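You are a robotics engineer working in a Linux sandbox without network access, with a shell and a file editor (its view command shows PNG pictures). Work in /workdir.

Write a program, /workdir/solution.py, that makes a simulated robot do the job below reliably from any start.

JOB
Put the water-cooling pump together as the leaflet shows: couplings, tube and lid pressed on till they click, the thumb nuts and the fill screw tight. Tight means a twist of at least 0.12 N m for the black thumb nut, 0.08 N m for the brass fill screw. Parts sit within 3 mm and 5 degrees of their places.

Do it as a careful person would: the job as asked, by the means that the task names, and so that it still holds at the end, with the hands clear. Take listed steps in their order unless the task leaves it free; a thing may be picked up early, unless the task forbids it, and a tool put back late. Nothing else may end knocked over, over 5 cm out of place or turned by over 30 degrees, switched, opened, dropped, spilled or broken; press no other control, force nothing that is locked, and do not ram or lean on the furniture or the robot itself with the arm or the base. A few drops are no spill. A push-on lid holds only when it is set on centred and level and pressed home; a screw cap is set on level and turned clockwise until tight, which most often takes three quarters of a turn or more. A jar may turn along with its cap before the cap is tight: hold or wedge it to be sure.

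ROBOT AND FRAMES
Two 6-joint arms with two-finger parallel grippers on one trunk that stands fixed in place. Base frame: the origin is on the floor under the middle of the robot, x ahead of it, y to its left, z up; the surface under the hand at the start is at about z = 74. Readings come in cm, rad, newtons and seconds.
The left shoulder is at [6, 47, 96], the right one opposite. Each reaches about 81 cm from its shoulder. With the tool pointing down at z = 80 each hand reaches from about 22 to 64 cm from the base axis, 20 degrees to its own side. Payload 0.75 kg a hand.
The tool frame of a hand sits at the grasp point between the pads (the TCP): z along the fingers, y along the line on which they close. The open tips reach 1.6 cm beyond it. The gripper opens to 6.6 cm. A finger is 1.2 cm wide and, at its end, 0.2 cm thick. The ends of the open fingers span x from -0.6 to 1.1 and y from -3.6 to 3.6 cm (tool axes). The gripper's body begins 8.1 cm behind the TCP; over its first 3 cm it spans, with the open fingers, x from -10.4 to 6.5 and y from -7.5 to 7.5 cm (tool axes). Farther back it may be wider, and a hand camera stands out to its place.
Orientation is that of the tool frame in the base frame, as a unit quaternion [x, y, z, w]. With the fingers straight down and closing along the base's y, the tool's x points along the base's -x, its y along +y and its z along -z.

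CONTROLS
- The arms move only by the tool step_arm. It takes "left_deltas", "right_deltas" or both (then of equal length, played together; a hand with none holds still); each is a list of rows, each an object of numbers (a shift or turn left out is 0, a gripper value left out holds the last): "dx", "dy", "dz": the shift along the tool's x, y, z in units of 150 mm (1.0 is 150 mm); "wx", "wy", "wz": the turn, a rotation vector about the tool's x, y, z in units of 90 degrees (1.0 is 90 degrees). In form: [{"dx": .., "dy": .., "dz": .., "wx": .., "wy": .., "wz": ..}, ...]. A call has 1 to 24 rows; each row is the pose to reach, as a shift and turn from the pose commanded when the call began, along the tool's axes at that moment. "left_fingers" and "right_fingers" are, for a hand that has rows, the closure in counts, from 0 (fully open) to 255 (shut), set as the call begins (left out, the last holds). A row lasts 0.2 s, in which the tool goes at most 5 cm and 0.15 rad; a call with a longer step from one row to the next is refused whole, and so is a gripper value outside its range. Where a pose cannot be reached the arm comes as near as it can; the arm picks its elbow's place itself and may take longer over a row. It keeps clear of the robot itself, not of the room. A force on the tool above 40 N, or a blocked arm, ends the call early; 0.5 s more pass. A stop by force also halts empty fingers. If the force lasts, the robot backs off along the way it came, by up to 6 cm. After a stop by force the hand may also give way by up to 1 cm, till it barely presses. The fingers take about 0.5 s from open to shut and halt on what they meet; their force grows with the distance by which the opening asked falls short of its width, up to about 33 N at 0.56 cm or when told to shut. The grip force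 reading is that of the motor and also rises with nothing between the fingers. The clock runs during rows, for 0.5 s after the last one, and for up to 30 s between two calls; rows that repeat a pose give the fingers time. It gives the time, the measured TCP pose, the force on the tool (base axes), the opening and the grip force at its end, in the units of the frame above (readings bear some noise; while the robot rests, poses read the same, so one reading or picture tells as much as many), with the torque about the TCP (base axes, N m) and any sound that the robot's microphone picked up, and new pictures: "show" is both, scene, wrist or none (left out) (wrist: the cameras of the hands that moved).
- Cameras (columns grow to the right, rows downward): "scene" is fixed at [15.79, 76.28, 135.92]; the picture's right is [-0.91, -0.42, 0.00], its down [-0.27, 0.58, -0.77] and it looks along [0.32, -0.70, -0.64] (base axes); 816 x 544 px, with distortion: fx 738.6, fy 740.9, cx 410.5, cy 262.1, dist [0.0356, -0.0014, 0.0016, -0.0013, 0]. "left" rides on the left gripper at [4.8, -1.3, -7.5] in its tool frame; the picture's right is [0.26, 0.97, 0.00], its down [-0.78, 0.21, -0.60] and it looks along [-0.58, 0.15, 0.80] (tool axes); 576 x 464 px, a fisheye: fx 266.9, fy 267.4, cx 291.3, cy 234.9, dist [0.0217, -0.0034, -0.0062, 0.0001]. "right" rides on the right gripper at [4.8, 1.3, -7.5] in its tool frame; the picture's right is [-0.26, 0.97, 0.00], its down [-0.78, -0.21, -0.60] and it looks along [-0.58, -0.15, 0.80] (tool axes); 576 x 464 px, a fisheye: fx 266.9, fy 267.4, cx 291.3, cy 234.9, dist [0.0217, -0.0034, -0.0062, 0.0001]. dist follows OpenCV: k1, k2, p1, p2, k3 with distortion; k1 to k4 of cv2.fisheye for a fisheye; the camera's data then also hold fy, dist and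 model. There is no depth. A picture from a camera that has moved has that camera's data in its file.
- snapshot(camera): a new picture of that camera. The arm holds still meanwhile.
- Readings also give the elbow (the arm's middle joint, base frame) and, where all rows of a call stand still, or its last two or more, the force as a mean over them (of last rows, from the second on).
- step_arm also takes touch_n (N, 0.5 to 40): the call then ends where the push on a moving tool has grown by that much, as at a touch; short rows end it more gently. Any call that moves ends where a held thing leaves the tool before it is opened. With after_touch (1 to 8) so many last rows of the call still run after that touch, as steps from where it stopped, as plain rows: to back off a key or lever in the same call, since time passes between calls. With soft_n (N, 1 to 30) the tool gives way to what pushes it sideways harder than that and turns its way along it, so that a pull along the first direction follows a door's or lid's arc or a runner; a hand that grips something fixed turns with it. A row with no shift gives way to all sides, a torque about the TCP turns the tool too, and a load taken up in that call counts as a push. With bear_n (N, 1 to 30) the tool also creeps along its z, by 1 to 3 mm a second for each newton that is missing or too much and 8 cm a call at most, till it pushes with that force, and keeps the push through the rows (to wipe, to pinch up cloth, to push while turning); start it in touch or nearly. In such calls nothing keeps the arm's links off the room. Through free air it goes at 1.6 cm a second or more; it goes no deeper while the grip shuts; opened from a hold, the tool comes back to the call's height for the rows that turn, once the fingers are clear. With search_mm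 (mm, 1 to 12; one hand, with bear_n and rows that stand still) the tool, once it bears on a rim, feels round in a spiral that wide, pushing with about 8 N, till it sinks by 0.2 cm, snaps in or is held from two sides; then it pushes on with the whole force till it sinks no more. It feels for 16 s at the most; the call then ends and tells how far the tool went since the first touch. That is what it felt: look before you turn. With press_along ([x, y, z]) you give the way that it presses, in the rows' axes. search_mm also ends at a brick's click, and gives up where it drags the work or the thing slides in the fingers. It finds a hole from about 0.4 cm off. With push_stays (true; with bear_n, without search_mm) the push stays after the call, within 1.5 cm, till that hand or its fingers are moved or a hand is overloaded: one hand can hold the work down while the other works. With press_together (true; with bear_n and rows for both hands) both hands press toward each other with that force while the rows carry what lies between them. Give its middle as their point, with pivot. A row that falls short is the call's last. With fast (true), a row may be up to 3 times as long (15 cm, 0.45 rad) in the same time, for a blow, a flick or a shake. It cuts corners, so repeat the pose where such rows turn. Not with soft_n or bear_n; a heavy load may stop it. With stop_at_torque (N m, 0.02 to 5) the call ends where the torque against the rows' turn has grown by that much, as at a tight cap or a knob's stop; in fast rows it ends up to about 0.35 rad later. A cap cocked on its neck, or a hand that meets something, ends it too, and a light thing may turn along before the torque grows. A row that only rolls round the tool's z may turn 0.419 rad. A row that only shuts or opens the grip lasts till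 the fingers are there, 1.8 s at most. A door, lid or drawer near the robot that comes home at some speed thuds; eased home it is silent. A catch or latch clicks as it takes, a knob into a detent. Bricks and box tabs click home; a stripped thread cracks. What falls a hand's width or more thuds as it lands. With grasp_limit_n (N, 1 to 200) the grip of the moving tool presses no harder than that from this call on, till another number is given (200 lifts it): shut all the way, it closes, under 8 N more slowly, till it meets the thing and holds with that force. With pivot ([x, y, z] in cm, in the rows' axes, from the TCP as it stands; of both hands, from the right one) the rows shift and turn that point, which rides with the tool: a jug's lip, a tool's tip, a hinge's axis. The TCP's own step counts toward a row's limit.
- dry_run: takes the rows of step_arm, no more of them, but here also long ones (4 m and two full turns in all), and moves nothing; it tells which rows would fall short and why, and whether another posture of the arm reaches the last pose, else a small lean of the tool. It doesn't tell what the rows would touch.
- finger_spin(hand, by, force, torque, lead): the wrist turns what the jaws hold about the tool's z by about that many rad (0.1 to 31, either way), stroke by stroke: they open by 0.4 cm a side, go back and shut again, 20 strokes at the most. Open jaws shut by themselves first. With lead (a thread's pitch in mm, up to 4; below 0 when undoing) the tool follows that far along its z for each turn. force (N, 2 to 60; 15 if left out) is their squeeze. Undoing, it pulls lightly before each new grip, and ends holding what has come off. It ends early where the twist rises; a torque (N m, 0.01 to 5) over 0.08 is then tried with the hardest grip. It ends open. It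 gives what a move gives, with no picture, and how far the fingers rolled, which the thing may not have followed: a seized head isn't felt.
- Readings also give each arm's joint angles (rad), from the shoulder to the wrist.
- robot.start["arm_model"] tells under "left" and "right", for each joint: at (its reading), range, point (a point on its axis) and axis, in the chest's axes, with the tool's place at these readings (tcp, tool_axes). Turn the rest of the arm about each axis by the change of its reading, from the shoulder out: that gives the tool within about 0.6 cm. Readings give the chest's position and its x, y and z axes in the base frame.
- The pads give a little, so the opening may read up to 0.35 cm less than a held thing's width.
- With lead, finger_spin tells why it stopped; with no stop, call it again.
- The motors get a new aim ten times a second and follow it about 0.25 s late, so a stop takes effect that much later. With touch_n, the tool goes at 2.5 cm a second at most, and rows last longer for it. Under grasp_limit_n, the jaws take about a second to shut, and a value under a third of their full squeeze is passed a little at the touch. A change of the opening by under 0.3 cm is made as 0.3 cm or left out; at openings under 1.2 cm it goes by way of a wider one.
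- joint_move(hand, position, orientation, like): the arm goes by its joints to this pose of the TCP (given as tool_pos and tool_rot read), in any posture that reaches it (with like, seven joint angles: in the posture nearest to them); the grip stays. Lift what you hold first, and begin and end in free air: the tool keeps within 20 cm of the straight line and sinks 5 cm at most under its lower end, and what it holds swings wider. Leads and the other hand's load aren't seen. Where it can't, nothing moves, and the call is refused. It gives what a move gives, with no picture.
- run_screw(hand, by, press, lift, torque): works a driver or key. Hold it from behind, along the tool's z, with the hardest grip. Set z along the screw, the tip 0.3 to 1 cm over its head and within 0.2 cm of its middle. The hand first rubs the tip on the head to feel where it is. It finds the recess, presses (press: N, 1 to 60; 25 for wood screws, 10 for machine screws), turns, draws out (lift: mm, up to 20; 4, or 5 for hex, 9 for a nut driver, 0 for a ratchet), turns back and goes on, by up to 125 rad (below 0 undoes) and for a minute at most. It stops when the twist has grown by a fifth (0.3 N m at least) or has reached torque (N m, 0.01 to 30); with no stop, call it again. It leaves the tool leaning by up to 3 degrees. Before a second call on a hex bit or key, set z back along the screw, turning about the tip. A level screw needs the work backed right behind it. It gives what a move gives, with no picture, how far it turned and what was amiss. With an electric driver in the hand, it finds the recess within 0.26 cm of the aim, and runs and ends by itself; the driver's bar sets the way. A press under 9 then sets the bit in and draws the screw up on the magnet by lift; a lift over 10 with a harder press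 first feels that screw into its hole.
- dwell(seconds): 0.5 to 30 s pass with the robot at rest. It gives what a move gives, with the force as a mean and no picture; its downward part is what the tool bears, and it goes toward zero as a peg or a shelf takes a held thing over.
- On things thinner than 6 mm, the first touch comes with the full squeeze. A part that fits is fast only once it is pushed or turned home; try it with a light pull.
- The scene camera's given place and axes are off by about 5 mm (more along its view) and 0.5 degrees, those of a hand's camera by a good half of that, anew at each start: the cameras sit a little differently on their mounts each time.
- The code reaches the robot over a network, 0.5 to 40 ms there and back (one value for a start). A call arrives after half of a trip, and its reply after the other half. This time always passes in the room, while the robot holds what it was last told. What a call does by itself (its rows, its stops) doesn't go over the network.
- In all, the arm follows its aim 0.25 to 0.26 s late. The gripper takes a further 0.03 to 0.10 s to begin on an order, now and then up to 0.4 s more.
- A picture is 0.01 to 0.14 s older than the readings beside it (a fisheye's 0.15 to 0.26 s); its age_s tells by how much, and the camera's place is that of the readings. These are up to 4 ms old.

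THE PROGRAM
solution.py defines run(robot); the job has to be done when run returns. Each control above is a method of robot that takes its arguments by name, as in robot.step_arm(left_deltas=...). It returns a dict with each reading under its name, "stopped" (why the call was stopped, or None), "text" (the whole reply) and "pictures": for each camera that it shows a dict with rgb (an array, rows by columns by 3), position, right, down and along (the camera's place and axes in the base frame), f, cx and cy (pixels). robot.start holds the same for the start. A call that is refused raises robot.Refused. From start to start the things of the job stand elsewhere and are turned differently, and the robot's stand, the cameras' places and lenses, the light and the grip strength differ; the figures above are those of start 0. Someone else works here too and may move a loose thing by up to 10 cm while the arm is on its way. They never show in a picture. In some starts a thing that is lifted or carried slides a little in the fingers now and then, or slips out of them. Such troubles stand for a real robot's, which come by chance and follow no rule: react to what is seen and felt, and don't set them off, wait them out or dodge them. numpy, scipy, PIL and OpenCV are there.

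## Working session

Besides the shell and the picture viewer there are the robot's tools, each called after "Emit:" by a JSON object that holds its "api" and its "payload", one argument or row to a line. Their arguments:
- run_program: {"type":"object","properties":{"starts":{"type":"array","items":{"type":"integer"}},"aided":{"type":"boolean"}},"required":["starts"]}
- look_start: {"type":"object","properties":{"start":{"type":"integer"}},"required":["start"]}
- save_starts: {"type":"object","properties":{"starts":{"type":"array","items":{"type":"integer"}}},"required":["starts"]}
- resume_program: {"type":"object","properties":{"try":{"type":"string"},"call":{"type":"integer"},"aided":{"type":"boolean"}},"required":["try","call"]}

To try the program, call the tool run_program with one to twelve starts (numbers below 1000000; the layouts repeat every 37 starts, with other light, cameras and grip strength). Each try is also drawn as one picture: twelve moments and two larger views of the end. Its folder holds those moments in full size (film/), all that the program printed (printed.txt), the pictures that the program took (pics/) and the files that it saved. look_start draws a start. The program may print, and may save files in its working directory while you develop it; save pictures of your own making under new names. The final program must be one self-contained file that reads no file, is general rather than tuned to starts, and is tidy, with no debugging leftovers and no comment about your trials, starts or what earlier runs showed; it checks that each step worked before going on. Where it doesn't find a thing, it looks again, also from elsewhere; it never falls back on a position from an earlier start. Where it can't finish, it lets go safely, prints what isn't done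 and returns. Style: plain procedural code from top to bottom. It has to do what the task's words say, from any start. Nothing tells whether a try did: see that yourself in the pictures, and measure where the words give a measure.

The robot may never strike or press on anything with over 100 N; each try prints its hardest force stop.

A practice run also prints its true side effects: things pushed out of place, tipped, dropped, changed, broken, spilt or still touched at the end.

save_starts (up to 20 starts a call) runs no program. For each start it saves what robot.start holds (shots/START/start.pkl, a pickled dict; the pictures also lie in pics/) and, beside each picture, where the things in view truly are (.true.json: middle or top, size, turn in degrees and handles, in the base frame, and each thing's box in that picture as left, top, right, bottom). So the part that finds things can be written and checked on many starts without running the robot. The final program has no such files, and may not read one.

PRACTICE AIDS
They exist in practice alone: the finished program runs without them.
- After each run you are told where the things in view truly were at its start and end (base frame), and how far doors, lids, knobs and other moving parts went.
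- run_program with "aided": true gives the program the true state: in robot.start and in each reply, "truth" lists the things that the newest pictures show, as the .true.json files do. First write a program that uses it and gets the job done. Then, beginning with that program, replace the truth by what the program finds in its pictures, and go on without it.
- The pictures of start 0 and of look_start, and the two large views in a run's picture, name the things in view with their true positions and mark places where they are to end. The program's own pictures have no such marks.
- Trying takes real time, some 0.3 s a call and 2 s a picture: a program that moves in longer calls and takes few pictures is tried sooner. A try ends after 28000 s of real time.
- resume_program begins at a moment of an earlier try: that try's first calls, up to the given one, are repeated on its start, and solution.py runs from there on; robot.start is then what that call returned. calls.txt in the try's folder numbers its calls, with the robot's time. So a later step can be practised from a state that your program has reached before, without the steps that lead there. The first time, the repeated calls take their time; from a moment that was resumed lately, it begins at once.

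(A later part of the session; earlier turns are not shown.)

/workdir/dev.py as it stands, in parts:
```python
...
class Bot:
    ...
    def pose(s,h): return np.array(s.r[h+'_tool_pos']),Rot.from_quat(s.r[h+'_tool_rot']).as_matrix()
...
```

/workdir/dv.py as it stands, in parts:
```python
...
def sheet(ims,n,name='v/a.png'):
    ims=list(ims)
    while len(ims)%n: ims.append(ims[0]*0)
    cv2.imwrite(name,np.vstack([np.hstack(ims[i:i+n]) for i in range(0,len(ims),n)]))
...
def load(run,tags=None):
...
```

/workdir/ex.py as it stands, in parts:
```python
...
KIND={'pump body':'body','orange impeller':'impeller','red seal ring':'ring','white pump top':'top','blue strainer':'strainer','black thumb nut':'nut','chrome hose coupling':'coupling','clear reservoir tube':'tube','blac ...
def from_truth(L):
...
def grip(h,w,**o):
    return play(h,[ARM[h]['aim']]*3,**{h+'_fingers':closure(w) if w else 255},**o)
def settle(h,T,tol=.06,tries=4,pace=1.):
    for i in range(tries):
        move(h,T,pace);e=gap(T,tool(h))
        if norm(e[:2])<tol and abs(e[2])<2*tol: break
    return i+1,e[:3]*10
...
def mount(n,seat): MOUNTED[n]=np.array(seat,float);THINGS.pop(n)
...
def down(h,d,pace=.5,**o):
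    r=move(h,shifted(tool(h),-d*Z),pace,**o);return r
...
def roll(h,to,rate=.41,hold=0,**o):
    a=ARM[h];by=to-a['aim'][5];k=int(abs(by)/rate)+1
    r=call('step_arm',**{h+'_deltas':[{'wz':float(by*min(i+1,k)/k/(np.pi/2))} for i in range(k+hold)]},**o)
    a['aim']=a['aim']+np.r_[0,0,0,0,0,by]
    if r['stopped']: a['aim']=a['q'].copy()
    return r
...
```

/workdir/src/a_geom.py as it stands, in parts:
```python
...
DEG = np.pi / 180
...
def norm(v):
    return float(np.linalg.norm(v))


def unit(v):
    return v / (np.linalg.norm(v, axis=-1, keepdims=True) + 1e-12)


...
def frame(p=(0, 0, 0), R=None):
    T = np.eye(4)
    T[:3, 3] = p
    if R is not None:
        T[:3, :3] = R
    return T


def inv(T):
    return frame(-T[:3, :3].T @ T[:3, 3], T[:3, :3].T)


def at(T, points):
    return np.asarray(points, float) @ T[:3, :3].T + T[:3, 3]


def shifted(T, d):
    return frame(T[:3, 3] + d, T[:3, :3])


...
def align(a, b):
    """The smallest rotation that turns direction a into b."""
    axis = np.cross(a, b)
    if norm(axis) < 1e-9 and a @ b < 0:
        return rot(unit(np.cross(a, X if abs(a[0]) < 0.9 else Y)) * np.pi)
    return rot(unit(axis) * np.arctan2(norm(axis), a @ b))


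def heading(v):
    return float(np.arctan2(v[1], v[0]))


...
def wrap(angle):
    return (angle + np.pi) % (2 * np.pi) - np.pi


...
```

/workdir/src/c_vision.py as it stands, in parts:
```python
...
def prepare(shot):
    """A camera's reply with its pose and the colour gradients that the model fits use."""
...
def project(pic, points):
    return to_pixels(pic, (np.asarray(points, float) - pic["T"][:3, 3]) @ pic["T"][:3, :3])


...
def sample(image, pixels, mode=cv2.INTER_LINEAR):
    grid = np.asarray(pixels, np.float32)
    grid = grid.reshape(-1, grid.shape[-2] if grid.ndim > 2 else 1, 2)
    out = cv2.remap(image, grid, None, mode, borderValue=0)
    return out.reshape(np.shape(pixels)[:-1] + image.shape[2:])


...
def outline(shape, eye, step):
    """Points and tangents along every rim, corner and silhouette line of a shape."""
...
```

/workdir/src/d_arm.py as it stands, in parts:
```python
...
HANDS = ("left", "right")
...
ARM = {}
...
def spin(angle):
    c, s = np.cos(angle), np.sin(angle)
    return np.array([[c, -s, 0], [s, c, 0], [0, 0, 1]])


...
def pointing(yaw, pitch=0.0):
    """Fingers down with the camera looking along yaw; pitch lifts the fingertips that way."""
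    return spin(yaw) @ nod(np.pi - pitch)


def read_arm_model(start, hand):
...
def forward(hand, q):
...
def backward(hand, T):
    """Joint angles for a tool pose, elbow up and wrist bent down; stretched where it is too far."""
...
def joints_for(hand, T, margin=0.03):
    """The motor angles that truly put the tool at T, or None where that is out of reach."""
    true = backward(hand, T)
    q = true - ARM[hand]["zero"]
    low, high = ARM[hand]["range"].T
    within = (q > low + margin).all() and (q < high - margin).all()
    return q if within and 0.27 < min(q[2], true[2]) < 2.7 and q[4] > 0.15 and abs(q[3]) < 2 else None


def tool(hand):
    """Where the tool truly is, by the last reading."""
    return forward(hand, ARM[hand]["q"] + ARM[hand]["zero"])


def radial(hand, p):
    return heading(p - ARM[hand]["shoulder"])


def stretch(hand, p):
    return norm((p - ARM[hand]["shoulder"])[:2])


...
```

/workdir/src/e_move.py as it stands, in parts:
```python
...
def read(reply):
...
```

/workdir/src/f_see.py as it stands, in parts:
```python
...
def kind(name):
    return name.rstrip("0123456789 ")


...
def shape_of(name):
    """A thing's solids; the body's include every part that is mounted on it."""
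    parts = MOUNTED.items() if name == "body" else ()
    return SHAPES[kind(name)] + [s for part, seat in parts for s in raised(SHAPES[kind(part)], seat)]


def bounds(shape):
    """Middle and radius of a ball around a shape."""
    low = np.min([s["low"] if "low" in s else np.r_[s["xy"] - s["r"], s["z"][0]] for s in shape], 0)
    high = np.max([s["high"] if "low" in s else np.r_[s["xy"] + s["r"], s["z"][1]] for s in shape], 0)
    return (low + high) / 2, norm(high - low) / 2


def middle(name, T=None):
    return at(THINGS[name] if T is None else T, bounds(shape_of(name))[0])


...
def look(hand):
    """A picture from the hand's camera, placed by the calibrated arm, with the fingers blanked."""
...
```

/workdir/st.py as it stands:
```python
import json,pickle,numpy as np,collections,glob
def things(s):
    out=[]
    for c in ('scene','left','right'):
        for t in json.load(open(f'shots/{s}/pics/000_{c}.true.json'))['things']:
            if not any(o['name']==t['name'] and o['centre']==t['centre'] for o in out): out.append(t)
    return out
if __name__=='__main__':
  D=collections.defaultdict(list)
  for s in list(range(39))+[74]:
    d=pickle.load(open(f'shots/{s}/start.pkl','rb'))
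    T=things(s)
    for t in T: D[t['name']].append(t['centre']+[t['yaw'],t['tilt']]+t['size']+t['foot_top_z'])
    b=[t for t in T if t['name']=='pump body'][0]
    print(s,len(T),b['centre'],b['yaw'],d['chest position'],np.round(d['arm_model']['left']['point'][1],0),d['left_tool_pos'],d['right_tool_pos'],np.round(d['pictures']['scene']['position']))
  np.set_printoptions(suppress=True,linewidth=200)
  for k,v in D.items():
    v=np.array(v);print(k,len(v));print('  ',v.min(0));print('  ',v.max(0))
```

```bash
cd /workdir && cat >> ex.py <<'EOF'
def force_ck(robot,prefix,n):
    STATE['robot']=robot;STATE['t']=robot.start['t']
    for a,b in zip((ARM,THINGS,MOUNTED,SIGHTINGS,N,TRUTH),pickle.load(open(glob.glob(f'/workdir/ck/{prefix}*')[0],'rb'))):
        a.clear();a.update(b) if isinstance(a,dict) else a.extend(b)
    read(robot.start);N[0]=n
    for h in HANDS: ARM[h]['aim']=ARM[h]['q']-SAG
def tnut(k='nut'):
    L=TRUTH['now'];b=[t for t in L if t['name']=='pump body']
    if b: TRUTH['b']=b[0]
    b=TRUTH['b'];t=min([t for t in L if KIND.get(t['name'])==k],key=lambda t:norm(np.array(t['centre'][:2])-tool('left')[:2,3]+[1,.4]))
    return t['yaw']-b['yaw'],b['yaw'],t['foot_top_z'][0]
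EOF
cat > solution.py <<'EOF'
import sys; sys.path.insert(0,'/workdir')
from ex import *
def run(robot):
    h='left';force_ck(robot,'194.7',176);a=ARM[h];n=a['held']
    xy=min(STUDS,key=lambda s:stretch(h,at(THINGS['body'],(*s,0))));seat=np.array([*xy,6.24])
    T=tool(h);R=align(T[:3,2],-Z)@T[:3,:3]
    print(' settle',settle(h,frame(at(THINGS['body'],seat+[0,0,1.85])-.25*R[:,0],R),.1,2))
    for F,k in ((8,14),(15,8),(33,10)):
        grip(h,0,grasp_limit_n=F)
        for i in range(k):
            r=roll(h,a['aim'][5]+.04,hold=1);look(h);print(F,a['width'],r[h+'_finger_force'],r[h+'_moment'][2],round(a['q'][5]-a['aim'][5],3),round(a['q'][5]/DEG,1),at(inv(tool(h)),at(THINGS['body'],seat))[:2],tnut())
EOF
```

```text
(no output)
```

Emit:
{"api": "resume_program", "payload": {
  "try": "020_start7",
  "call": 176,
  "aided": true
}}

```text
start 7: the program ran to its end; ended at 323 s after 69 calls; force stops 0; side effects: pump nut3 is still touched; picture: runs/022_start7/film.png
truly, at the start (base frame, cm): pump body middle [38.3, 10.3, 77.4], turned 89.0 degrees; orange impeller middle [49.9, 17.0, 75.1], turned -111.0 degrees; red seal ring middle [30.0, 24.7, 75.5], turned -101.0 degrees; white pump top middle [46.2, 29.2, 75.6], turned -127.0 degrees; blue strainer middle [37.2, -2.6, 76.8], turned -43.0 degrees; black thumb nut middle [44.6, -4.9, 74.7], turned -29.0 degrees; black thumb nut middle [24.0, -20.9, 74.7], turned -111.0 degrees; black thumb nut middle [28.2, -22.2, 74.7], turned -148.0 degrees; black thumb nut middle [25.1, 5.6, 74.7], turned 46.0 degrees; chrome hose coupling middle [46.4, -10.1, 74.9], turned -79.0 degrees; chrome hose coupling middle [49.8, 9.0, 74.9], turned 176.0 degrees; clear reservoir tube middle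 [25.2, -12.3, 76.3], turned 167.0 degrees; black reservoir lid middle [28.3, -28.5, 75.0], turned -119.0 degrees; brass fill screw middle [44.5, -17.4, 75.0], turned -13.0 degrees; fitting holder middle [36.6, -18.0, 74.7], turned -90.0 degrees; seal holder middle [30.0, 24.7, 74.9], turned -101.0 degrees
truly, at the end (base frame, cm): pump body middle [38.3, 10.4, 77.4], turned 89.0 degrees; white pump top middle [38.3, 10.4, 79.6], turned 89.0 degrees; blue strainer middle [37.2, -2.6, 76.8], turned -43.0 degrees; black thumb nut middle [44.6, -4.9, 74.7], turned -29.0 degrees; black thumb nut middle [24.0, -20.9, 74.7], turned -111.0 degrees; black thumb nut middle [28.2, -22.2, 74.7], turned -148.0 degrees; black thumb nut middle [36.4, 16.5, 80.9], turned 72.0 degrees; chrome hose coupling middle [46.4, -10.1, 74.9], turned -79.0 degrees; chrome hose coupling middle [49.8, 9.0, 74.9], turned 176.0 degrees; clear reservoir tube middle [25.2, -12.3, 76.3], turned 167.0 degrees; black reservoir lid middle [28.3, -28.5, 75.0], turned -119.0 degrees; brass fill screw middle [44.5, -17.4, 75.0], turned -13.0 degrees; seal holder middle [30.0, 24.7, 74.9], turned -101.0 degrees; key switch middle [34.7, -46.9, 75.5], turned -90.0 degrees; key switch middle [34.7, -50.5, 75.5], turned -90.0 degrees; key switch middle [38.5, -46.9, 75.5], turned -90.0 degrees
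 settle (2, array([-0.06, -2.68,  0.39]))
8 1.48 9.6 0.1 0.007 -162.2 [ 0.03 -0.13] (6.0, 89.0, 80.2)
8 1.48 10.2 0.24 -0.004 -160.6 [ 0.03 -0.14] (5.0, 89.0, 80.2)
8 1.48 10.0 0.23 -0.009 -158.6 [ 0.04 -0.15] (4.0, 89.0, 80.2)
8 1.51 10.5 0.24 -0.014 -156.6 [ 0.04 -0.14] (3.0, 89.0, 80.2)
8 1.51 9.5 -0.02 -0.001 -153.5 [ 0.06 -0.13] (1.0, 89.0, 80.2)
8 1.51 9.5 0.16 -0.0 -151.2 [ 0.05 -0.14] (-1.0, 89.0, 80.2)
8 1.51 9.7 0.31 -0.009 -149.4 [ 0.05 -0.16] (-2.0, 89.0, 80.2)
8 1.51 9.6 0.27 -0.01 -147.2 [ 0.07 -0.15] (-2.0, 89.0, 80.2)
8 1.51 9.9 0.31 -0.013 -145.1 [ 0.09 -0.15] (-3.0, 89.0, 80.2)
8 1.53 10.6 0.16 -0.003 -142.2 [ 0.09 -0.17] (-3.0, 89.0, 80.2)
8 1.53 9.2 0.15 0.002 -139.6 [ 0.12 -0.18] (-3.0, 89.0, 80.2)
8 1.56 9.4 0.22 -0.008 -137.9 [ 0.15 -0.16] (-3.0, 89.0, 80.2)
8 1.56 9.4 0.13 -0.002 -135.3 [ 0.18 -0.17] (-3.0, 89.0, 80.2)
8 1.56 9.7 0.24 -0.015 -133.7 [ 0.22 -0.17] (-3.0, 89.0, 80.2)
15 1.53 14.5 0.15 -0.001 -130.6 [ 0.23 -0.18] (-3.0, 89.0, 80.2)
15 1.53 14.5 0.09 -0.006 -128.6 [ 0.25 -0.18] (-3.0, 89.0, 80.2)
15 1.51 14.9 0.09 0.001 -125.9 [ 0.27 -0.19] (-3.0, 89.0, 80.2)
15 1.51 14.4 0.1 0.001 -123.6 [ 0.25 -0.19] (-3.0, 89.0, 80.2)
15 1.51 14.7 0.14 -0.001 -121.4 [ 0.27 -0.17] (-3.0, 89.0, 80.2)
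15 1.51 14.2 0.14 -0.004 -119.3 [ 0.28 -0.18] (-3.0, 89.0, 80.2)
15 1.51 13.5 0.19 0.004 -116.6 [ 0.29 -0.19] (-3.0, 89.0, 80.2)
15 1.48 13.9 0.14 -0.005 -114.8 [ 0.3  -0.18] (-3.0, 89.0, 80.2)
33 1.46 30.5 0.19 -0.004 -112.4 [ 0.29 -0.19] (-5.0, 89.0, 80.2)
33 1.46 31.0 0.24 -0.003 -110.1 [ 0.29 -0.2 ] (-6.0, 89.0, 80.2)
33 1.46 31.0 0.19 -0.008 -108.1 [ 0.28 -0.19] (-8.0, 89.0, 80.2)
33 1.46 30.6 0.24 -0.003 -105.5 [ 0.27 -0.18] (-10.0, 89.0, 80.2)
33 1.43 31.5 0.35 -0.017 -104.0 [ 0.28 -0.18] (-10.0, 89.0, 80.2)
33 1.43 30.8 0.27 -0.006 -101.1 [ 0.28 -0.18] (-12.0, 89.0, 80.2)
33 1.43 31.5 0.29 -0.007 -98.9 [ 0.28 -0.17] (-14.0, 89.0, 80.2)
33 1.46 31.4 0.27 -0.004 -96.4 [ 0.29 -0.19] (-15.0, 89.0, 80.2)
33 1.46 31.1 0.28 -0.008 -94.4 [ 0.3  -0.18] (-17.0, 89.0, 80.2)
33 1.46 30.9 0.4 -0.014 -92.4 [ 0.3  -0.17] (-17.0, 89.0, 80.2)
```

```bash
cd /workdir && cat $(ls -d runs/* | tail -1)/printed.txt | head -8
```

```text
 settle (2, array([-0.06, -2.68,  0.39]))
8 1.48 9.6 0.1 0.007 -162.2 [ 0.03 -0.13] (6.0, 89.0, 80.2)
8 1.48 10.2 0.24 -0.004 -160.6 [ 0.03 -0.14] (5.0, 89.0, 80.2)
8 1.48 10.0 0.23 -0.009 -158.6 [ 0.04 -0.15] (4.0, 89.0, 80.2)
8 1.51 10.5 0.24 -0.014 -156.6 [ 0.04 -0.14] (3.0, 89.0, 80.2)
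8 1.51 9.5 -0.02 -0.001 -153.5 [ 0.06 -0.13] (1.0, 89.0, 80.2)
8 1.51 9.5 0.16 -0.0 -151.2 [ 0.05 -0.14] (-1.0, 89.0, 80.2)
8 1.51 9.7 0.31 -0.009 -149.4 [ 0.05 -0.16] (-2.0, 89.0, 80.2)
```

```bash
cd /workdir
python3 - <<'EOF'
from st import *
import collections
for k in ('chrome hose coupling','clear reservoir tube'):
    print(k,collections.Counter((t['tilt'],tuple(t['foot_top_z']),tuple(t['size'])) for s in range(37) for t in things(s) if t['name']==k).most_common(6))
print(things(7)[0]); print(collections.Counter(t['name'] for s in range(37) for t in things(s)))
import pickle
print([np.round(pickle.load(open(f'shots/{s}/start.pkl','rb'))['pictures']['scene']['position']).tolist() for s in range(0,37,4)])
from dv import *
d=pickle.load(open('shots/7/start.pkl','rb'));read_arm_model(d,'left');print(ARM['left'])
EOF
```

```text
chrome hose coupling [((90, (74.0, 75.8), (1.8, 1.8, 3.5)), 72), ((90, (73.9, 75.9), (1.8, 1.8, 3.5)), 1), ((93, (73.9, 75.9), (1.8, 1.8, 3.5)), 1)]
clear reservoir tube [((91, (73.9, 78.8), (4.9, 4.8, 9.0)), 37)]
{'name': 'pump body', 'centre': [38.3, 10.3, 77.4], 'size': [16.0, 8.8, 6.9], 'yaw': 89.0, 'tilt': 0, 'foot_top_z': [74.0, 80.9], 'box': [207, 287, 345, 402]}
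Counter({'black thumb nut': 148, 'chrome hose coupling': 74, 'pump body': 37, 'orange impeller': 37, 'red seal ring': 37, 'white pump top': 37, 'blue strainer': 37, 'clear reservoir tube': 37, 'black reservoir lid': 37, 'brass fill screw': 37, 'fitting holder': 35, 'seal holder': 34, 'key switch': 3, 'key bar case': 2})
[[16.0, 76.0, 136.0], [27.0, 3.0, 174.0], [16.0, -96.0, 108.0], [17.0, -65.0, 135.0], [24.0, 8.0, 174.0], [7.0, -7.0, 173.0], [22.0, 5.0, 175.0], [25.0, 24.0, 177.0], [22.0, -14.0, 189.0], [27.0, -3.0, 178.0]]
{'shoulder': array([ 5.99, 47.02, 96.03]), 'signs': array([-1.,  1.,  1., -1.,  1., -1.]), 'range': array([[-3.05,  3.05],
       [-1.82,  1.22],
       [ 0.03,  3.11],
       [-3.05,  3.05],
       [-1.83,  2.2 ],
       [-3.05,  3.05]]), 'links': (30.590335074987323, 29.992232327721126, 19.974979349175808), 'crank': np.float64(0.19599242738971628), 'zero': array([0., 0., 0., 0., 0., 0.]), 'held': None, 'closure': 0}
```

```bash
cd /workdir && cat > src/g_plan.py <<'EOF'

# ---------------------------------------------------------------- room for the hands

OBSTACLES = {}
TRUNK_FRONT, TRUNK_TOP = 16.4, 86.5


def distance(shape, p):
    """Distance of points (in the shape's axes) from a shape; below zero inside it."""
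    best = np.full(len(p), np.inf)
    for s in shape:
        if "low" in s:
            d = np.maximum(s["low"] - p, p - s["high"])
        else:
            r = np.linalg.norm(p[:, :2] - s["xy"], axis=1)
            d = np.c_[np.maximum(r - s["r"], s["bore"] - r if s["bore"] else -9),
                      np.maximum(s["z"][0] - p[:, 2], p[:, 2] - s["z"][1])]
        best = np.minimum(best, np.linalg.norm(np.maximum(d, 0), axis=1) + np.minimum(d.max(1), 0))
    return best


@functools.lru_cache(None)
def hand_points(width):
    """Points on the gripper in the tool frame; the fourth column is the room that each needs."""
    points = []
    for back in (0, 0.7, 1.5, 2.5, 3.6, 5, 6.5, 8):
        for x in np.linspace(-0.13 - min(0.354 * back, 2.3), 0.835 + min(0.3 * back, 2), 3):
            for y in (max(0, min(0.15 * back - 0.3, 0.6)), min(0.23 + 0.41 * back, 3)):
                points += [(x, side * (width / 2 + y), 1.6 - back, 0.15 + 0.05 * back) for side in (1, -1)]
    for z, count in ((-8.1, 8), (-11.1, 5), (-15, 4)):
        points += [(x, y, z, 1.0) for x in np.linspace(-10.4, 6.5, count) for y in np.linspace(-7.5, 7.5, count)]
    points += [(x, y, -6.8, 0.8) for x in (3.5, 6) for y in (-2, 0, 2)]
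    points += [(0, 0, z, 6.0) for z in (-18, -22, -26)]
    return np.array(points)


def thing_points(name):
    points = outline(shape_of(name), 50 * X, 1.0)[0]
    return np.c_[points, np.full(len(points), 0.2)]


def scenery(without=None):
    """Everything that stands in the way, as shape, inverse pose, middle and radius."""
    items = [(shape_of(name), T) for name, T in THINGS.items() if name != without] + list(OBSTACLES.values())
    return [(shape, inv(T), at(T, bounds(shape)[0]), bounds(shape)[1]) for shape, T in items]


def room(world, T, points, limit=2.0):
    """The least gap, up to a limit, between the scenery and points that ride on pose T."""
    p, need = at(T, points[:, :3]), points[:, 3]
    for shape, back, centre, radius in world:
        near = np.linalg.norm(p - centre, axis=1) < radius + need + limit
        if near.any():
            limit = min(limit, (distance(shape, at(back, p[near])) - need[near]).min())
    return limit


def above_table(T, points):
    return (at(T, points[:, :3])[:, 2] - np.maximum(points[:, 3] - 0.2, 0)).min() - TABLE


def clear_of_trunk(T, points):
    p = at(T, points[points[:, 0] > -3.5, :3])
    return not ((p[:, 0] < TRUNK_FRONT) & (p[:, 2] < TRUNK_TOP)).any()


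def strain(hand, T, width, world, lift=2.5):
    """How awkward a pose of the hand is; infinite where it can't go there and lift off again."""
    q, points = joints_for(hand, T), hand_points(width)
    if q is None or joints_for(hand, shifted(T, lift * Z)) is None:
        return np.inf
    if above_table(T, points) < 0.03 or not clear_of_trunk(T, points):
        return np.inf
    free = room(world, T, points)
    if free < 0:
        return np.inf
    return (1 / (free + 0.25) + 4 * max(0, 0.65 - q[2]) + 0.1 * abs(q[5]) + 0.3 * abs(q[3])
            + 3 * max(0, q[4] - 1.9) + 2 * max(0, 0.4 - q[4]))


def arm_gets_there(hand, T):
    """Asks the robot whether it would meet its own body at this pose."""
    arm = ARM[hand]
    goal, base = backward(hand, T) - arm["zero"], forward(hand, arm["aim"])
    over = backward(hand, shifted(T, 8 * Z)) - arm["zero"]
    path = list(np.linspace(arm["aim"], over, 7)[1:]) + [goal]
    text = STATE["robot"].dry_run(**{hand + "_deltas": [row(base, forward(hand, q)) for q in path]})["text"]
    return not re.search(r"\b%d\b[^\n]*(body|itself)" % len(path), text)


# ---------------------------------------------------------------- planning

# The grip point on the part, its place on the pads (tool x and z), the opening before, the squeeze.
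GRIPS = {
    "body": ((0, 0, 2.6), 0.35, 0.2, 6.6, 200),
    "impeller": ((0, 0, 2.05), 0.35, 1.3, 5.2, 10),
    "ring": ((0, 0, 0.2), 0.3, 1.48, 1.3, 8),
    "top": ((-0.2, 0, 1.1), 0.25, 1.0, 6.6, 30),
    "nut": ((0, 0, 0.8), 0.15, 1.05, 3.0, 20),
    "coupling": ((0, 0, 1.45), 0.35, 1.1, 3.2, 25),
    "strainer": ((0, 0, 4.4), 0.35, 1.05, 3.2, 8),
    "tube": ((0, 0, 5.8), 0.35, 0.4, 6.2, 25),
    "lid": ((0, 0, 1.6), 0.35, 1.0, 6.4, 25),
    "screw": ((0, 0, 1.45), 0.15, 1.05, 3.6, 20),
}
SEATS = {"impeller": (*WELL, 2.78), "ring": (*WELL, 4.05), "top": (0, 0, 4.05),
         **{"nut %d" % (i + 1): (*xy, 6.24) for i, xy in enumerate(STUDS)},
         **{"coupling %d" % (i + 1): (*xy, 5.43) for i, xy in enumerate(PORTS)},
         "strainer": (*WELL, 6.2), "tube": (*WELL, 6.24), "lid": (*WELL, 14.37), "screw": (*WELL, 15.76)}
# How far over its seat a part must hover to be clear of the pump.
HOVER = {"impeller": 2.2, "ring": 1.3, "top": 3.3, "nut": 1.1, "coupling": 1.3, "strainer": 1.6, "tube": 6.2,
         "lid": 1.4, "screw": 1.3}
RING_WALL = 2.25
OBLONG = ("body", "top")
YAWS = np.arange(24) * 15 * DEG
SPOTS = np.array([(x, y, TABLE) for x in range(25, 58, 2) for y in range(-34, 42, 2)], float)


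def stance(T):
    """1 for upright, 0 for lying, -1 for upside down."""
    return int(T[2, 2] > 0.7) - int(T[2, 2] < -0.7)


def grasps(name, P, pitches, world, hands=HANDS):
    """The ways to take a thing that lies at P, as (cost, hand, tool pose, pitch), the best first."""
    point, x, z, width, _ = GRIPS[kind(name)]
    if kind(name) in OBLONG or not stance(P):
        yaws = heading(P[:3, 0 if kind(name) in OBLONG else 2]) + np.array([0, np.pi])
    else:
        yaws = YAWS
    centre = at(P, point)
    centre[2] = max(centre[2], TABLE + 1.68 - z)
    found = []
    for hand, pitch, yaw in itertools.product(hands, pitches, yaws):
        R = pointing(yaw, pitch * DEG)
        for y in (RING_WALL, -RING_WALL) if name == "ring" else (0,):
            T = frame(centre - R @ [x if not pitch else 0.35, y, z], R)
            cost = strain(hand, T, width, world)
            if cost < np.inf:
                found.append((cost + abs(pitch) / 30, hand, T, pitch))
    return sorted(found, key=lambda g: g[0])


def seat_poses(name, hand, grip, world):
    """The poses in which this hand can hold a part on its seat, as (cost, pose of the part)."""
    B, part, found = THINGS["body"], kind(name), []
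    seat = at(B, SEATS[name])
    for turn in (0,) if part == "top" else YAWS:
        P = frame(seat, B[:3, :3] @ spin(turn))
        T = P @ inv(grip)
        cost = strain(hand, T, GRIPS[part][3] if part != "ring" else 0.0, world, HOVER[part] + 1.5)
        if cost < np.inf:
            cost += 0.5 * unit(B[:2, 3] - seat[:2]) @ T[:2, 0]
            found.append((cost + (0.5 * joints_for(hand, T)[5] if part in ("nut", "screw") else 0), P))
    return sorted(found, key=lambda f: f[0])


def mounting_plans(name, P, world):
    """The ways to take an upright part straight to its seat, as (cost, hand, tool pose, None)."""
    if stance(P) != 1:
        return []
    world = world + [(shape_of(name), inv(P), middle(name, P), bounds(shape_of(name))[1])]
    pump = [item for item in world[:-1] if name != "ring" or item[0] is not None]
    plans, seated = [], {}
    for cost, hand, T, _ in grasps(name, P, (0,), world, seat_hands(name)):
        grip = inv(T) @ P
        key = (hand, round(grip[1, 3]), round(grip[0, 0]) if name == "top" else 0)
        if key not in seated:
            seated[key] = seat_poses(name, hand, grip, pump if name != "ring" else [])
        if seated[key]:
            plans.append((cost + seated[key][0][0], hand, T, None))
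    return sorted(plans, key=lambda p: p[0])


def seat_hands(name, B=None, far=59.0):
    seat = at(THINGS["body"] if B is None else B, SEATS[name])
    wrist = seat[2] + GRIPS[kind(name)][0][2] + GRIPS[kind(name)][2] + HOVER[kind(name)] + 1.5 + 20 - 96
    return [hand for hand in HANDS if 22 < stretch(hand, seat) < np.sqrt(far ** 2 - wrist ** 2) and seat[0] > 25]


def resting(name, R, spot):
    """The pose of a thing that rests on the table with its middle over a spot."""
    P = frame((0, 0, 0), R)
    low = at(P, outline(shape_of(name), 50 * X, 0.2)[0])[:, 2].min()
    return frame(np.r_[(spot - middle(name, P))[:2], TABLE - low], R)


def free_spots(world, radius):
    """For each spot on the mat, the gap that a thing of this radius would have around it."""
    free = np.full(len(SPOTS), 12.0)
    for shape, back, _, _ in world:
        for height in (0.5, 2):
            free = np.minimum(free, distance(shape, at(back, SPOTS + height * Z)))
    return free - radius


def tipping_grasps(name, P, world, hands=HANDS):
    """The grasps after which a quarter turn of the wrist brings the part nearer to upright."""
    found = grasps(name, P, (48, 52, 56, -34, -38, -42), world, hands)
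    return [g for g in found if stance(P) or g[2][:2, 2] @ P[:2, 2] < 0]


def progress(name, P, world):
    """3: ready to be mounted, 2: upright, 1: can be stood up, 0: neither."""
    if stance(P) == 1:
        return 3 if mounting_plans(name, P, world) else 2
    return int(stance(P) == 0 and bool(tipping_grasps(name, P, world)))


def relay_plans(name):
    """Ways to put a part down nearer to being mounted, as (cost, hand, tool pose, new pose of the part)."""
    P, world, others = THINGS[name], scenery(), scenery(name)
    level = grasps(name, P, (0, 20, 35, 48, 56, -20), world)
    tipping = [] if stance(P) == 1 else tipping_grasps(name, P, world)
    stages = {1: [(level, 0, 3), (level, 0, 2)], 0: [(tipping, 90, 3), (tipping, 90, 2), (level, 0, 1)],
              -1: [(tipping, 90, 1), (level, 0, 0)]}[stance(P)]
    free = free_spots(others, bounds(shape_of(name))[1])
    takers = seat_hands(name) or HANDS
    for options, turn, wanted in stages:
        picks = list({(g[1], g[3]): g for g in options[::-1]}.values())
        awkward = [min(abs(stretch(hand, s) - 44) for hand in (takers if wanted > 1 else HANDS)) for s in SPOTS]
        cost = 6 / np.maximum(free + 1, 0.1) + 0.06 * np.array(awkward) + 0.02 * np.linalg.norm(SPOTS - P[:3, 3], axis=1)
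        usable = (free > 1) & (np.array(awkward) < (13 if wanted == 3 else 30))
        usable &= np.linalg.norm(SPOTS - middle(name), axis=1) > (0 if turn else 6)
        tries = [(cost[i] + g[0], i, g) for i in np.flatnonzero(usable) for g in picks]
        plans = (placing(name, g, turn, SPOTS[i], wanted, others) for _, i, g in sorted(tries, key=lambda t: t[0]))
        yield from itertools.islice(filter(None, plans), 3)


def placing(name, grasp, turn, spot, wanted, world):
    """A plan that puts the part on this spot and gets it as far as wanted, or None."""
    cost, hand, T, pitch = grasp
    grip, tried = inv(T) @ THINGS[name], 0
    if stretch(hand, spot) > 72:
        return None
    for yaw in radial(hand, spot) + np.array([0, 30, -30, 60, -60, 90, -90, 120, -120, 150, -150, 180]) * DEG:
        R = pointing(yaw, (pitch - turn * np.sign(pitch)) * DEG)
        if joints_for(hand, frame(spot + 2 * Z, R)) is None:
            continue
        R = R @ grip[:3, :3]
        P = resting(name, align(R[:, 2], Z) @ R if R[2, 2] > 0.7 else R, spot)
        if strain(hand, P @ inv(grip), GRIPS[kind(name)][3], world) < 3.5:
            if progress(name, P, world) >= wanted:
                return cost, hand, T, P
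            tried += 1
            if stance(P) == 1 and name != "top" or tried > 5:
                return None


def pump_cost(B):
    """About how much work the rest of the job takes with the pump at B."""
    cost = 0.0
    for name in SEATS:
        if name not in MOUNTED:
            hands = seat_hands(name, B, 57.5)
            if not hands:
                return np.inf
            cost += 0.02 * max(0, min(stretch(hand, at(B, SEATS[name])) for hand in hands) - 48)
            if name in THINGS:
                cost += all(stretch(hand, THINGS[name][:3, 3]) > 58.5 for hand in hands) * (stance(THINGS[name]) + 1) / 2
    return cost


def pump_plans(must):
    """Ways to move the pump to where the job is easier, as (cost, hand, tool pose, new pose)."""
    B, others = THINGS["body"], scenery("body")
    free, points, places = free_spots(others, 4.4), thing_points("body"), []
    walls = [item for item in others if item[3] > 15]
    for spot, turn in itertools.product(SPOTS[free > 1], YAWS[::2]):
        P = frame(np.r_[spot[:2], B[2, 3]], spin(turn))
        if spot[0] > 29 and min(stretch(hand, spot) for hand in HANDS) < 55:
            places.append((pump_cost(P) + 0.015 * norm(spot - B[:3, 3]) + 0.1 * abs(wrap(turn - heading(B[:3, 0]))), P))
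    picks, plans = grasps("body", B, (0, 15, 30, 40, 50), scenery()), []
    for cost, P in sorted(places, key=lambda p: p[0]):
        if cost > (1e3 if must else pump_cost(B) - 2.5) or plans and cost > min(p[0] for p in plans):
            break
        gap_around = room(others, P, points, 5.0)
        if gap_around > 1 and room(walls, P, points, 7.0) > 6:
            for effort, hand, T, _ in picks:
                effort += strain(hand, P @ inv(B) @ T, 6.6, others)
                if effort < np.inf:
                    plans.append((cost + 4 / gap_around - 0.8 + 0.2 * effort, hand, T, P))
    return sorted(plans, key=lambda p: p[0])
EOF
sed -i '1i import functools\nimport itertools\nimport re\n' src/a_geom.py
sed -i 's/and 0.27 < min(q\[2\], true\[2\]) < 2.7/and 0.4 < q[2] < 2.7 and true[2] > 0.25/' src/d_arm.py
cat > pl.py <<'EOF'
from ex import *
import st,sys
def setup(s):
    d=pickle.load(open(f'shots/{s}/start.pkl','rb'));THINGS.clear();MOUNTED.clear()
    for h in HANDS: read_arm_model(d,h)
    THINGS.update(from_truth(st.things(s)))
def sim(s):
    setup(s);t0=time.time();o=f"L{s} cost {pump_cost(THINGS['body']):.1f} "
    must=pump_cost(THINGS['body'])==np.inf
    pp=pump_plans(must)
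    if pp:
        c,h,T,P=pp[0];o+=f"{THINGS['body'][:2,3].round()}->{P[:2,3]} {h[0]} pitch {np.degrees(np.arccos(-T[2,2])):.0f} c {pump_cost(P):.1f}";THINGS['body']=P
    elif must: o+='NO PUMP PLAN'
    o+=f' [{time.time()-t0:.0f}s] '
    for n in SEATS:
        o+=' '+n[:3]+':'
        if n not in THINGS: o+='?';continue
        for i in range(5):
            m=mounting_plans(n,THINGS[n],scenery(n))
            if m: o+=m[0][1][0].upper();mount(n,SEATS[n]);break
            r=next(relay_plans(n),None)
            if not r: o+='FAIL';THINGS.pop(n);break
            o+=r[1][0]+('^' if stance(r[3])>stance(THINGS[n]) else '');THINGS[n]=r[3]
    print(o,f'{time.time()-t0:.0f}s',flush=True)
if __name__=='__main__':
    for s in eval(sys.argv[1]): sim(s)
EOF
export OPENBLAS_NUM_THREADS=1; (timeout 500 python3 pl.py 'range(0,37,2)' > /tmp/a.txt 2>&1 & timeout 500 python3 pl.py 'range(1,37,2)' > /tmp/b.txt 2>&1; wait); cat /tmp/a.txt /tmp/b.txt
```

```text
L0 cost inf [40.  5.]->[33.  6.] l pitch 0 c 5.5 [0s]  imp:L rin:L top:L nut:R nut:lL nut:L nut:L cou:r^rrrr cou:rr^lll str:rL tub:rr^L lid:lL scr:rllll 343s
L1 cost 3.7  [0s]  imp:L rin:L top:L nut:L nut:L nut:L nut:L cou:r^llll cou:r^llll str:rL tub:FAIL lid:rL scr:lllll 482s
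```

```bash
cd /workdir && python3 - <<'EOF'
import re
s=open('src/g_plan.py').read()
s=s.replace('"coupling": ((0, 0, 1.45), 0.35, 1.1, 3.2, 25)','"coupling": ((0, 0, 1.55), 0.35, 1.15, 3.0, 25)')
s=s.replace('"screw": ((0, 0, 1.45), 0.15, 1.05, 3.6, 20)','"screw": ((0, 0, 1.55), 0.15, 1.1, 3.6, 20)')
a=s.index('def mounting_plans');b=s.index('def seat_hands')
s=s[:a]+'''def mounting_plans(name, P, world, seated):
    """The ways to take an upright part straight to its seat, as (cost, hand, tool pose, None).

    The dict seated remembers what is already known about the seat.
    """
    if stance(P) != 1:
        return []
    plans = []
    for cost, hand, T, _ in grasps(name, P, (0,), world, seat_hands(name)):
        grip = inv(T) @ P
        key = (hand, round(grip[1, 3]), round(grip[0, 0]) if name == "top" else 0)
        if key not in seated:
            seated[key] = seat_poses(name, hand, grip, scenery(name))
        if seated[key]:
            plans.append((cost + seated[key][0][0], hand, T, None))
    return sorted(plans, key=lambda p: p[0])


'''+s[b:]
s=s.replace('''        cost = strain(hand, T, GRIPS[part][3] if part != "ring" else 0.0, world, HOVER[part] + 1.5)
''','''        cost = strain(hand, shifted(T, (0.6 if part == "ring" else 0.2) * Z), GRIPS[part][3], world, HOVER[part] + 1.3)
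''')
s=s.replace('def progress(name, P, world):','def progress(name, P, world, seated):').replace('mounting_plans(name, P, world) else 2','mounting_plans(name, P, world, seated) else 2')
s=s.replace('placing(name, g, turn, SPOTS[i], wanted, others) for _, i, g in sorted(tries, key=lambda t: t[0]))','placing(name, g, turn, SPOTS[i], wanted, others, seated)\n                 for _, i, g in sorted(tries, key=lambda t: t[0]))')
s=s.replace('    takers = seat_hands(name) or HANDS\n','    takers, seated = seat_hands(name) or HANDS, {}\n')
s=s.replace('def placing(name, grasp, turn, spot, wanted, world):','def placing(name, grasp, turn, spot, wanted, world, seated):').replace('if progress(name, P, world) >= wanted','if progress(name, P, world, seated) >= wanted')
s=s.replace('''    low = at(P, outline(shape_of(name), 50 * X, 0.2)[0])[:, 2].min()
''','''    low = at(P, thing_points(name)[:, :3])[:, 2].min()
''')
s=s.replace('''def thing_points(name):
    points = outline(shape_of(name), 50 * X, 1.0)[0]
    return np.c_[points, np.full(len(points), 0.2)]
''','''@functools.lru_cache(None)
def thing_points(name):
    points = outline(SHAPES[kind(name)], 50 * X, 0.4 if kind(name) not in OBLONG else 1.0)[0]
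    return np.c_[points, np.full(len(points), 0.2)]
''')
s=s.replace('''    return [(shape, inv(T), at(T, bounds(shape)[0]), bounds(shape)[1]) for shape, T in items]''','''    return [(shape, inv(T), at(T, centre), radius) for shape, T in items for centre, radius in [bounds(shape)]]''')
open('src/g_plan.py','w').write(s)
s=open('pl.py').read().replace("mounting_plans(n,THINGS[n],scenery(n))","mounting_plans(n,THINGS[n],scenery(),{})")
open('pl.py','w').write(s)
EOF
export OPENBLAS_NUM_THREADS=1; timeout 200 python3 -m cProfile -s cumtime pl.py '[0]' | head -30 | cut -c1-200
```

```text
L0 cost inf [40.  5.]->[33.  6.] l pitch 0 c 6.0 [1s]  imp:L rin:lllll top:L nut:R nut:lL nut:L nut:L cou:r^R cou:rr^L str:rL tub:rr^L lid:lL scr:rL 16s
         20179405 function calls (20164703 primitive calls) in 16.626 seconds

   Ordered by: cumulative time

   ncalls  tottime  percall  cumtime  percall filename:lineno(function)
    387/1    0.002    0.000   16.626   16.626 {built-in method builtins.exec}
        1    0.000    0.000   16.626   16.626 pl.py:1(<module>)
        1    0.001    0.001   16.264   16.264 pl.py:7(sim)
    94/93    0.000    0.000   14.252    0.153 {built-in method builtins.next}
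       28    0.009    0.000   14.251    0.509 g_plan.py:212(relay_plans)
    32020    0.118    0.000   13.791    0.000 g_plan.py:68(strain)
     1454    0.002    0.000   13.432    0.009 g_plan.py:228(<genexpr>)
     1431    0.044    0.000   13.430    0.009 g_plan.py:233(placing)
      479    0.033    0.000   12.850    0.027 g_plan.py:159(mounting_plans)
      497    0.090    0.000   12.533    0.025 g_plan.py:125(grasps)
      456    0.001    0.000   12.089    0.027 g_plan.py:205(progress)
    24260    1.490    0.000   10.913    0.000 g_plan.py:49(room)
    25554    2.160    0.000    6.725    0.000 g_plan.py:8(distance)
   957492    2.001    0.000    4.364    0.000 _linalg.py:2623(norm)
  1569036    2.701    0.000    2.701    0.000 {method 'reduce' of 'numpy.ufunc' objects}
    64728    0.294    0.000    2.641    0.000 d_arm.py:68(joints_for)
   229196    1.603    0.000    2.255    0.000 _index_tricks_impl.py:344(__getitem__)
    64728    0.865    0.000    2.161    0.000 d_arm.py:50(backward)
        1    0.012    0.012    1.200    1.200 g_plan.py:267(pump_plans)
       56    0.002    0.000    0.967    0.017 __init__.py:1(<module>)
       40    0.006    0.000    0.758    0.019 g_plan.py:145(seat_poses)
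   238693    0.074    0.000    0.617    0.000 {method 'max' of 'numpy.ndarray' objects}
   175939    0.103    0.000    0.593    0.000 a_geom.py:17(norm)
   238693    0.046    0.000    0.543    0.000 _methods.py:41(_amax)
```

```bash
cd /workdir && sed -i 's/(0.6 if part == "ring" else 0.2) \* Z/(1.3 if part == "ring" else 0.2) * Z/' src/g_plan.py
export OPENBLAS_NUM_THREADS=1; (timeout 500 python3 pl.py 'range(0,37,2)' > /tmp/a.txt 2>&1 & timeout 500 python3 pl.py 'range(1,37,2)' > /tmp/b.txt 2>&1; wait); cat /tmp/a.txt /tmp/b.txt | sed 's/ imp:L//; s/ nut:/ /g; s/ cou:/ c:/g'
```

```text
L0 cost inf [40.  5.]->[33.  6.] l pitch 0 c 6.0 [1s]  rin:L top:L R lL L L c:r^R c:rr^L str:rL tub:rr^L lid:lL scr:rL 2s
L2 cost inf [39.  3.]->[35. 40.] l pitch 0 c 4.0 [1s]  rin:L top:L L rL rL L c:l^L c:FAIL str:rL tub:l^L lid:rL scr:rL 2s
L4 cost inf NO PUMP PLAN [1s]  imp:R rin:lR top:lR rrlrl R rrrrr R c:r^rrrr c:r^R str:R tub:ll^R lid:R scr:lR 23s
L6 cost inf [53. 18.]->[49. 36.] l pitch 0 c 8.0 [1s]  rin:L top:L rL rL rL rL c:r^L c:rr^L str:rL tub:l^L lid:rL scr:rL 2s
L8 cost inf [47.  1.]->[45. 36.] l pitch 15 c 8.5 [1s]  imp:rL rin:L top:L rL rL rL L c:rr^L c:r^L str:rL tub:l^L lid:rL scr:rL 2s
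L10 cost inf [48.  9.]->[45. 16.] l pitch 0 c 7.0 [1s]  imp:rL rin:L top:L rL L rL L c:ll^L c:l^L str:rL tub:rr^L lid:rL scr:rL 2s
L12 cost inf [47. 10.]->[55. 40.] l pitch 0 c 7.0 [0s]  rin:L top:L rL rL lL rL c:l^L c:r^L str:rL tub:r^L lid:rL scr:L 1s
L14 cost inf [49. -3.]->[ 47. -20.] r pitch 15 c 3.3 [1s]  imp:lR rin:lR top:lllll R R R R c:l^R c:r^R str:R tub:rr^R lid:R scr:R 1s
L16 cost inf NO PUMP PLAN [1s]  imp:lllll rin:lllll top:lllll rrrrr R rrlll rrlll c:r^rrrr c:r^rrrr str:lllll tub:r^rlrl lid:rrrrr scr:rrrrr 45s
L18 cost 3.6  [0s]  imp:R rin:lR top:lR rR R R R c:FAIL c:rr^R str:R tub:r^R lid:R scr:R 1s
L20 cost 5.5  [0s]  rin:L top:L lL L rL L c:l^L c:rl^L str:rL tub:FAIL lid:rL scr:L 1s
L22 cost inf [46.  1.]->[37. -4.] l pitch 15 c 3.3 [0s]  imp:R rin:lR top:lllll R R R R c:l^L c:rr^R str:R tub:rr^R lid:R scr:R 1s
L24 cost 7.3  [0s]  imp:lL rin:L top:L rL rL rL rL c:lr^L c:ll^L str:L tub:r^L lid:rL scr:L 1s
L26 cost inf [46. -2.]->[ 55. -34.] r pitch 15 c 6.2 [1s]  imp:lR rin:lR top:lllll R R lR R c:rr^R c:ll^R str:R tub:r^R lid:rR scr:R 1s
L28 cost inf [55. 13.]->[45. 18.] l pitch 0 c 8.2 [1s]  rin:L top:L rL rL lL rL c:rr^L c:rr^L str:rL tub:rr^L lid:rL scr:rL 2s
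L30 cost inf [38. -7.]->[31. -2.] r pitch 0 c 3.8 [0s]  imp:lL rin:L top:L rR R R rR c:r^R c:rr^R str:lL tub:rr^R lid:R scr:R 1s
L32 cost inf [46.  5.]->[49. 40.] l pitch 0 c 5.6 [1s]  rin:L top:L rL rL rL rL c:lr^L c:l^L str:rL tub:l^L lid:L scr:L 1s
L34 cost inf [45.  8.]->[45. 38.] l pitch 0 c 6.5 [1s]  rin:L top:L rL L rL L c:r^L c:r^L str:lL tub:r^L lid:rL scr:rL 2s
L36 cost inf [54. 26.]->[49. 30.] l pitch 0 c 2.2 [1s]  rin:L top:L rL L L L c:ll^L c:l^L str:L tub:l^L lid:rL scr:L 1s
L1 cost 3.7  [0s]  rin:L top:L L L L L c:r^L c:r^L str:rL tub:FAIL lid:rL scr:L 1s
L3 cost 4.6 [37. -5.]->[31. -6.] r pitch 0 c 1.7 [0s]  rin:L top:FAIL R R R R c:r^R c:FAIL str:R tub:r^R lid:R scr:R 1s
L5 cost inf [52. 10.]->[51. 40.] l pitch 0 c 5.6 [0s]  rin:L top:L L L rL lL c:r^L c:FAIL str:L tub:r^L lid:rL scr:rL 1s
L7 cost 8.0 [38. 10.]->[31.  2.] l pitch 0 c 3.8 [1s]  rin:L top:L lL R rL L c:r^R c:ll^L str:R tub:rr^R lid:R scr:R 1s
L9 cost 6.8  [0s]  rin:L top:L lL rL rL rL c:ll^L c:rr^L str:lL tub:rr^L lid:lL scr:L 2s
L11 cost inf [46.  5.]->[41. 12.] l pitch 0 c 7.9 [1s]  rin:L top:L rL rL rL rL c:rr^L c:rr^L str:lL tub:r^L lid:L scr:rL 2s
L13 cost inf [48. 13.]->[47. 18.] l pitch 0 c 6.1 [1s]  imp:lL rin:L top:L lL L rL L c:ll^L c:FAIL str:L tub:ll^L lid:rL scr:lL 1s
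L15 cost inf [49. -2.]->[31. -2.] r pitch 15 c 3.1 [0s]  rin:L top:L rR R R R c:rr^R c:r^R str:R tub:FAIL lid:R scr:R 1s
L17 cost inf [30. -9.]->[31. -4.] r pitch 0 c 2.7 [0s]  rin:L top:L R R R R c:rr^R c:rr^R str:R tub:FAIL lid:R scr:R 1s
L19 cost inf [39. -3.]->[ 31. -24.] r pitch 0 c 5.0 [1s]  imp:R rin:lR top:lR R R R R c:r^R c:rr^R str:rR tub:rr^R lid:rR scr:R 1s
L21 cost 4.5  [1s]  rin:L top:L L L lL rL c:r^L c:r^L str:L tub:r^L lid:rL scr:rL 1s
L23 cost inf [50. -7.]->[ 39. -10.] r pitch 0 c 5.0 [1s]  imp:R rin:lR top:lllll lR R R R c:rl^R c:l^R str:R tub:r^R lid:R scr:R 1s
L25 cost inf NO PUMP PLAN [0s]  imp:lllll rin:lllll top:lllll rrrrr rrlll rrlll rrrrr c:rl^lrr c:FAIL str:rrrrr tub:FAIL lid:rrrrr scr:lllll 53s
L27 cost inf [43. -3.]->[ 41. -10.] r pitch 0 c 4.3 [0s]  imp:R rin:lR top:lllll R R R R c:rr^R c:ll^R str:R tub:r^R lid:R scr:R 1s
L29 cost 8.9  [0s]  imp:lL rin:L top:L L rL rL rL c:rr^L c:rr^L str:rL tub:l^L lid:rL scr:rL 1s
L31 cost inf NO PUMP PLAN [1s]  imp:lllll rin:lllll top:lllll lllll rlrlr rrrrr rrrrr c:l^rlrl c:rr^rrr str:rllll tub:r^rrrr lid:rrrrr scr:rrrrr 62s
L33 cost inf NO PUMP PLAN [0s]  imp:lrrrr rin:lllll top:lllll lllll lL rrrrr lllll c:l^llll c:r^rrrr str:rrrrr tub:r^rrrr lid:rrrrr scr:rrrrr 52s
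L35 cost inf [45. 10.]->[47. 40.] l pitch 0 c 4.0 [1s]  rin:L top:L L L rL rL c:ll^L c:ll^L str:L tub:FAIL lid:rL scr:L 2s
```

```bash
cd /workdir && cat lay.py | head -30; python3 - <<'EOF'
from dv import *
import st
ims=[]
for s in (4,16,25,31,33,2):
    d=pickle.load(open(f'shots/{s}/start.pkl','rb'));pic=prepare(d['pictures']['scene'])
    xs,ys=np.meshgrid(np.arange(85,10,-.2),np.arange(60,-60,-.2),indexing='ij')
    im=sample(pic['rgb'],project(pic,np.stack([xs,ys,np.full(xs.shape,74.)],-1)))[...,::-1].copy()
    P=lambda x,y:(int((60-y)*5),int((85-x)*5))
    for y in (47,-47): cv2.circle(im,P(6,y),int(57*5),(0,255,255),1)
    for t in st.things(s): cv2.circle(im,P(*t['centre'][:2]),3,(0,0,255),-1)
    for x in range(20,81,10): cv2.putText(im,str(x),P(x,60),0,.4,(255,255,255))
    for y in range(-50,51,10): cv2.putText(im,str(y),P(11,y+1),0,.4,(255,255,255))
    cv2.putText(im,str(s),(300,15),0,.6,(0,0,255),2);ims.append(im)
sheet(ims,3)
EOF
```

```text
from st import *
import cv2
col={'pump body':(0,0,0),'orange impeller':(0,140,255),'red seal ring':(0,0,255),'white pump top':(160,160,160),'blue strainer':(255,0,0),'black thumb nut':(0,0,0),'chrome hose coupling':(120,120,0),'clear reservoir tube':(200,200,0),'black reservoir lid':(60,60,60),'brass fill screw':(0,200,220),'fitting holder':(200,100,255),'seal holder':(200,100,255)}
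S=3.2
tiles=[]
for s in range(37):
    im=np.full((int(62*S),int(104*S),3),255,np.uint8)
    P=lambda x,y:(int((52-y)*S),int((74-x)*S))
    for sy in (47,-47): cv2.circle(im,P(6,sy),int(59*S),(0,200,0),1)
    far=[]
    for t in things(s):
        if t['name'] not in col: continue
        x,y,z=t['centre'];a=np.radians(t['yaw']);sz=t['size']
        d=min(np.hypot(x-6,y-47),np.hypot(x-6,y+47))
        if d>59: far.append((t['name'].split()[-1],round(d)))
        if t['tilt']>45: sz=[sz[2],sz[0]]
        if abs(sz[0]-sz[1])<.2 and 'holder' not in t['name']: cv2.circle(im,P(x,y),int(sz[0]/2*S+.5),col[t['name']],-1)
        else:
            c,sn=np.cos(a),np.sin(a)
            pts=[P(x+c*u*sz[0]/2-sn*v*sz[1]/2,y+sn*u*sz[0]/2+c*v*sz[1]/2) for u,v in((1,1),(1,-1),(-1,-1),(-1,1))]
            cv2.polylines(im,[np.array(pts)],True,col[t['name']],2)
    print(s,far)
    cv2.putText(im,str(s),(3,15),0,.5,(0,0,0));im[:,-1]=0;im[-1]=0
    tiles.append(im)
tiles+= [tiles[0]*0]*3
cv2.imwrite('v/lay.png',np.vstack([np.hstack(tiles[i:i+5]) for i in range(0,40,5)]))
```

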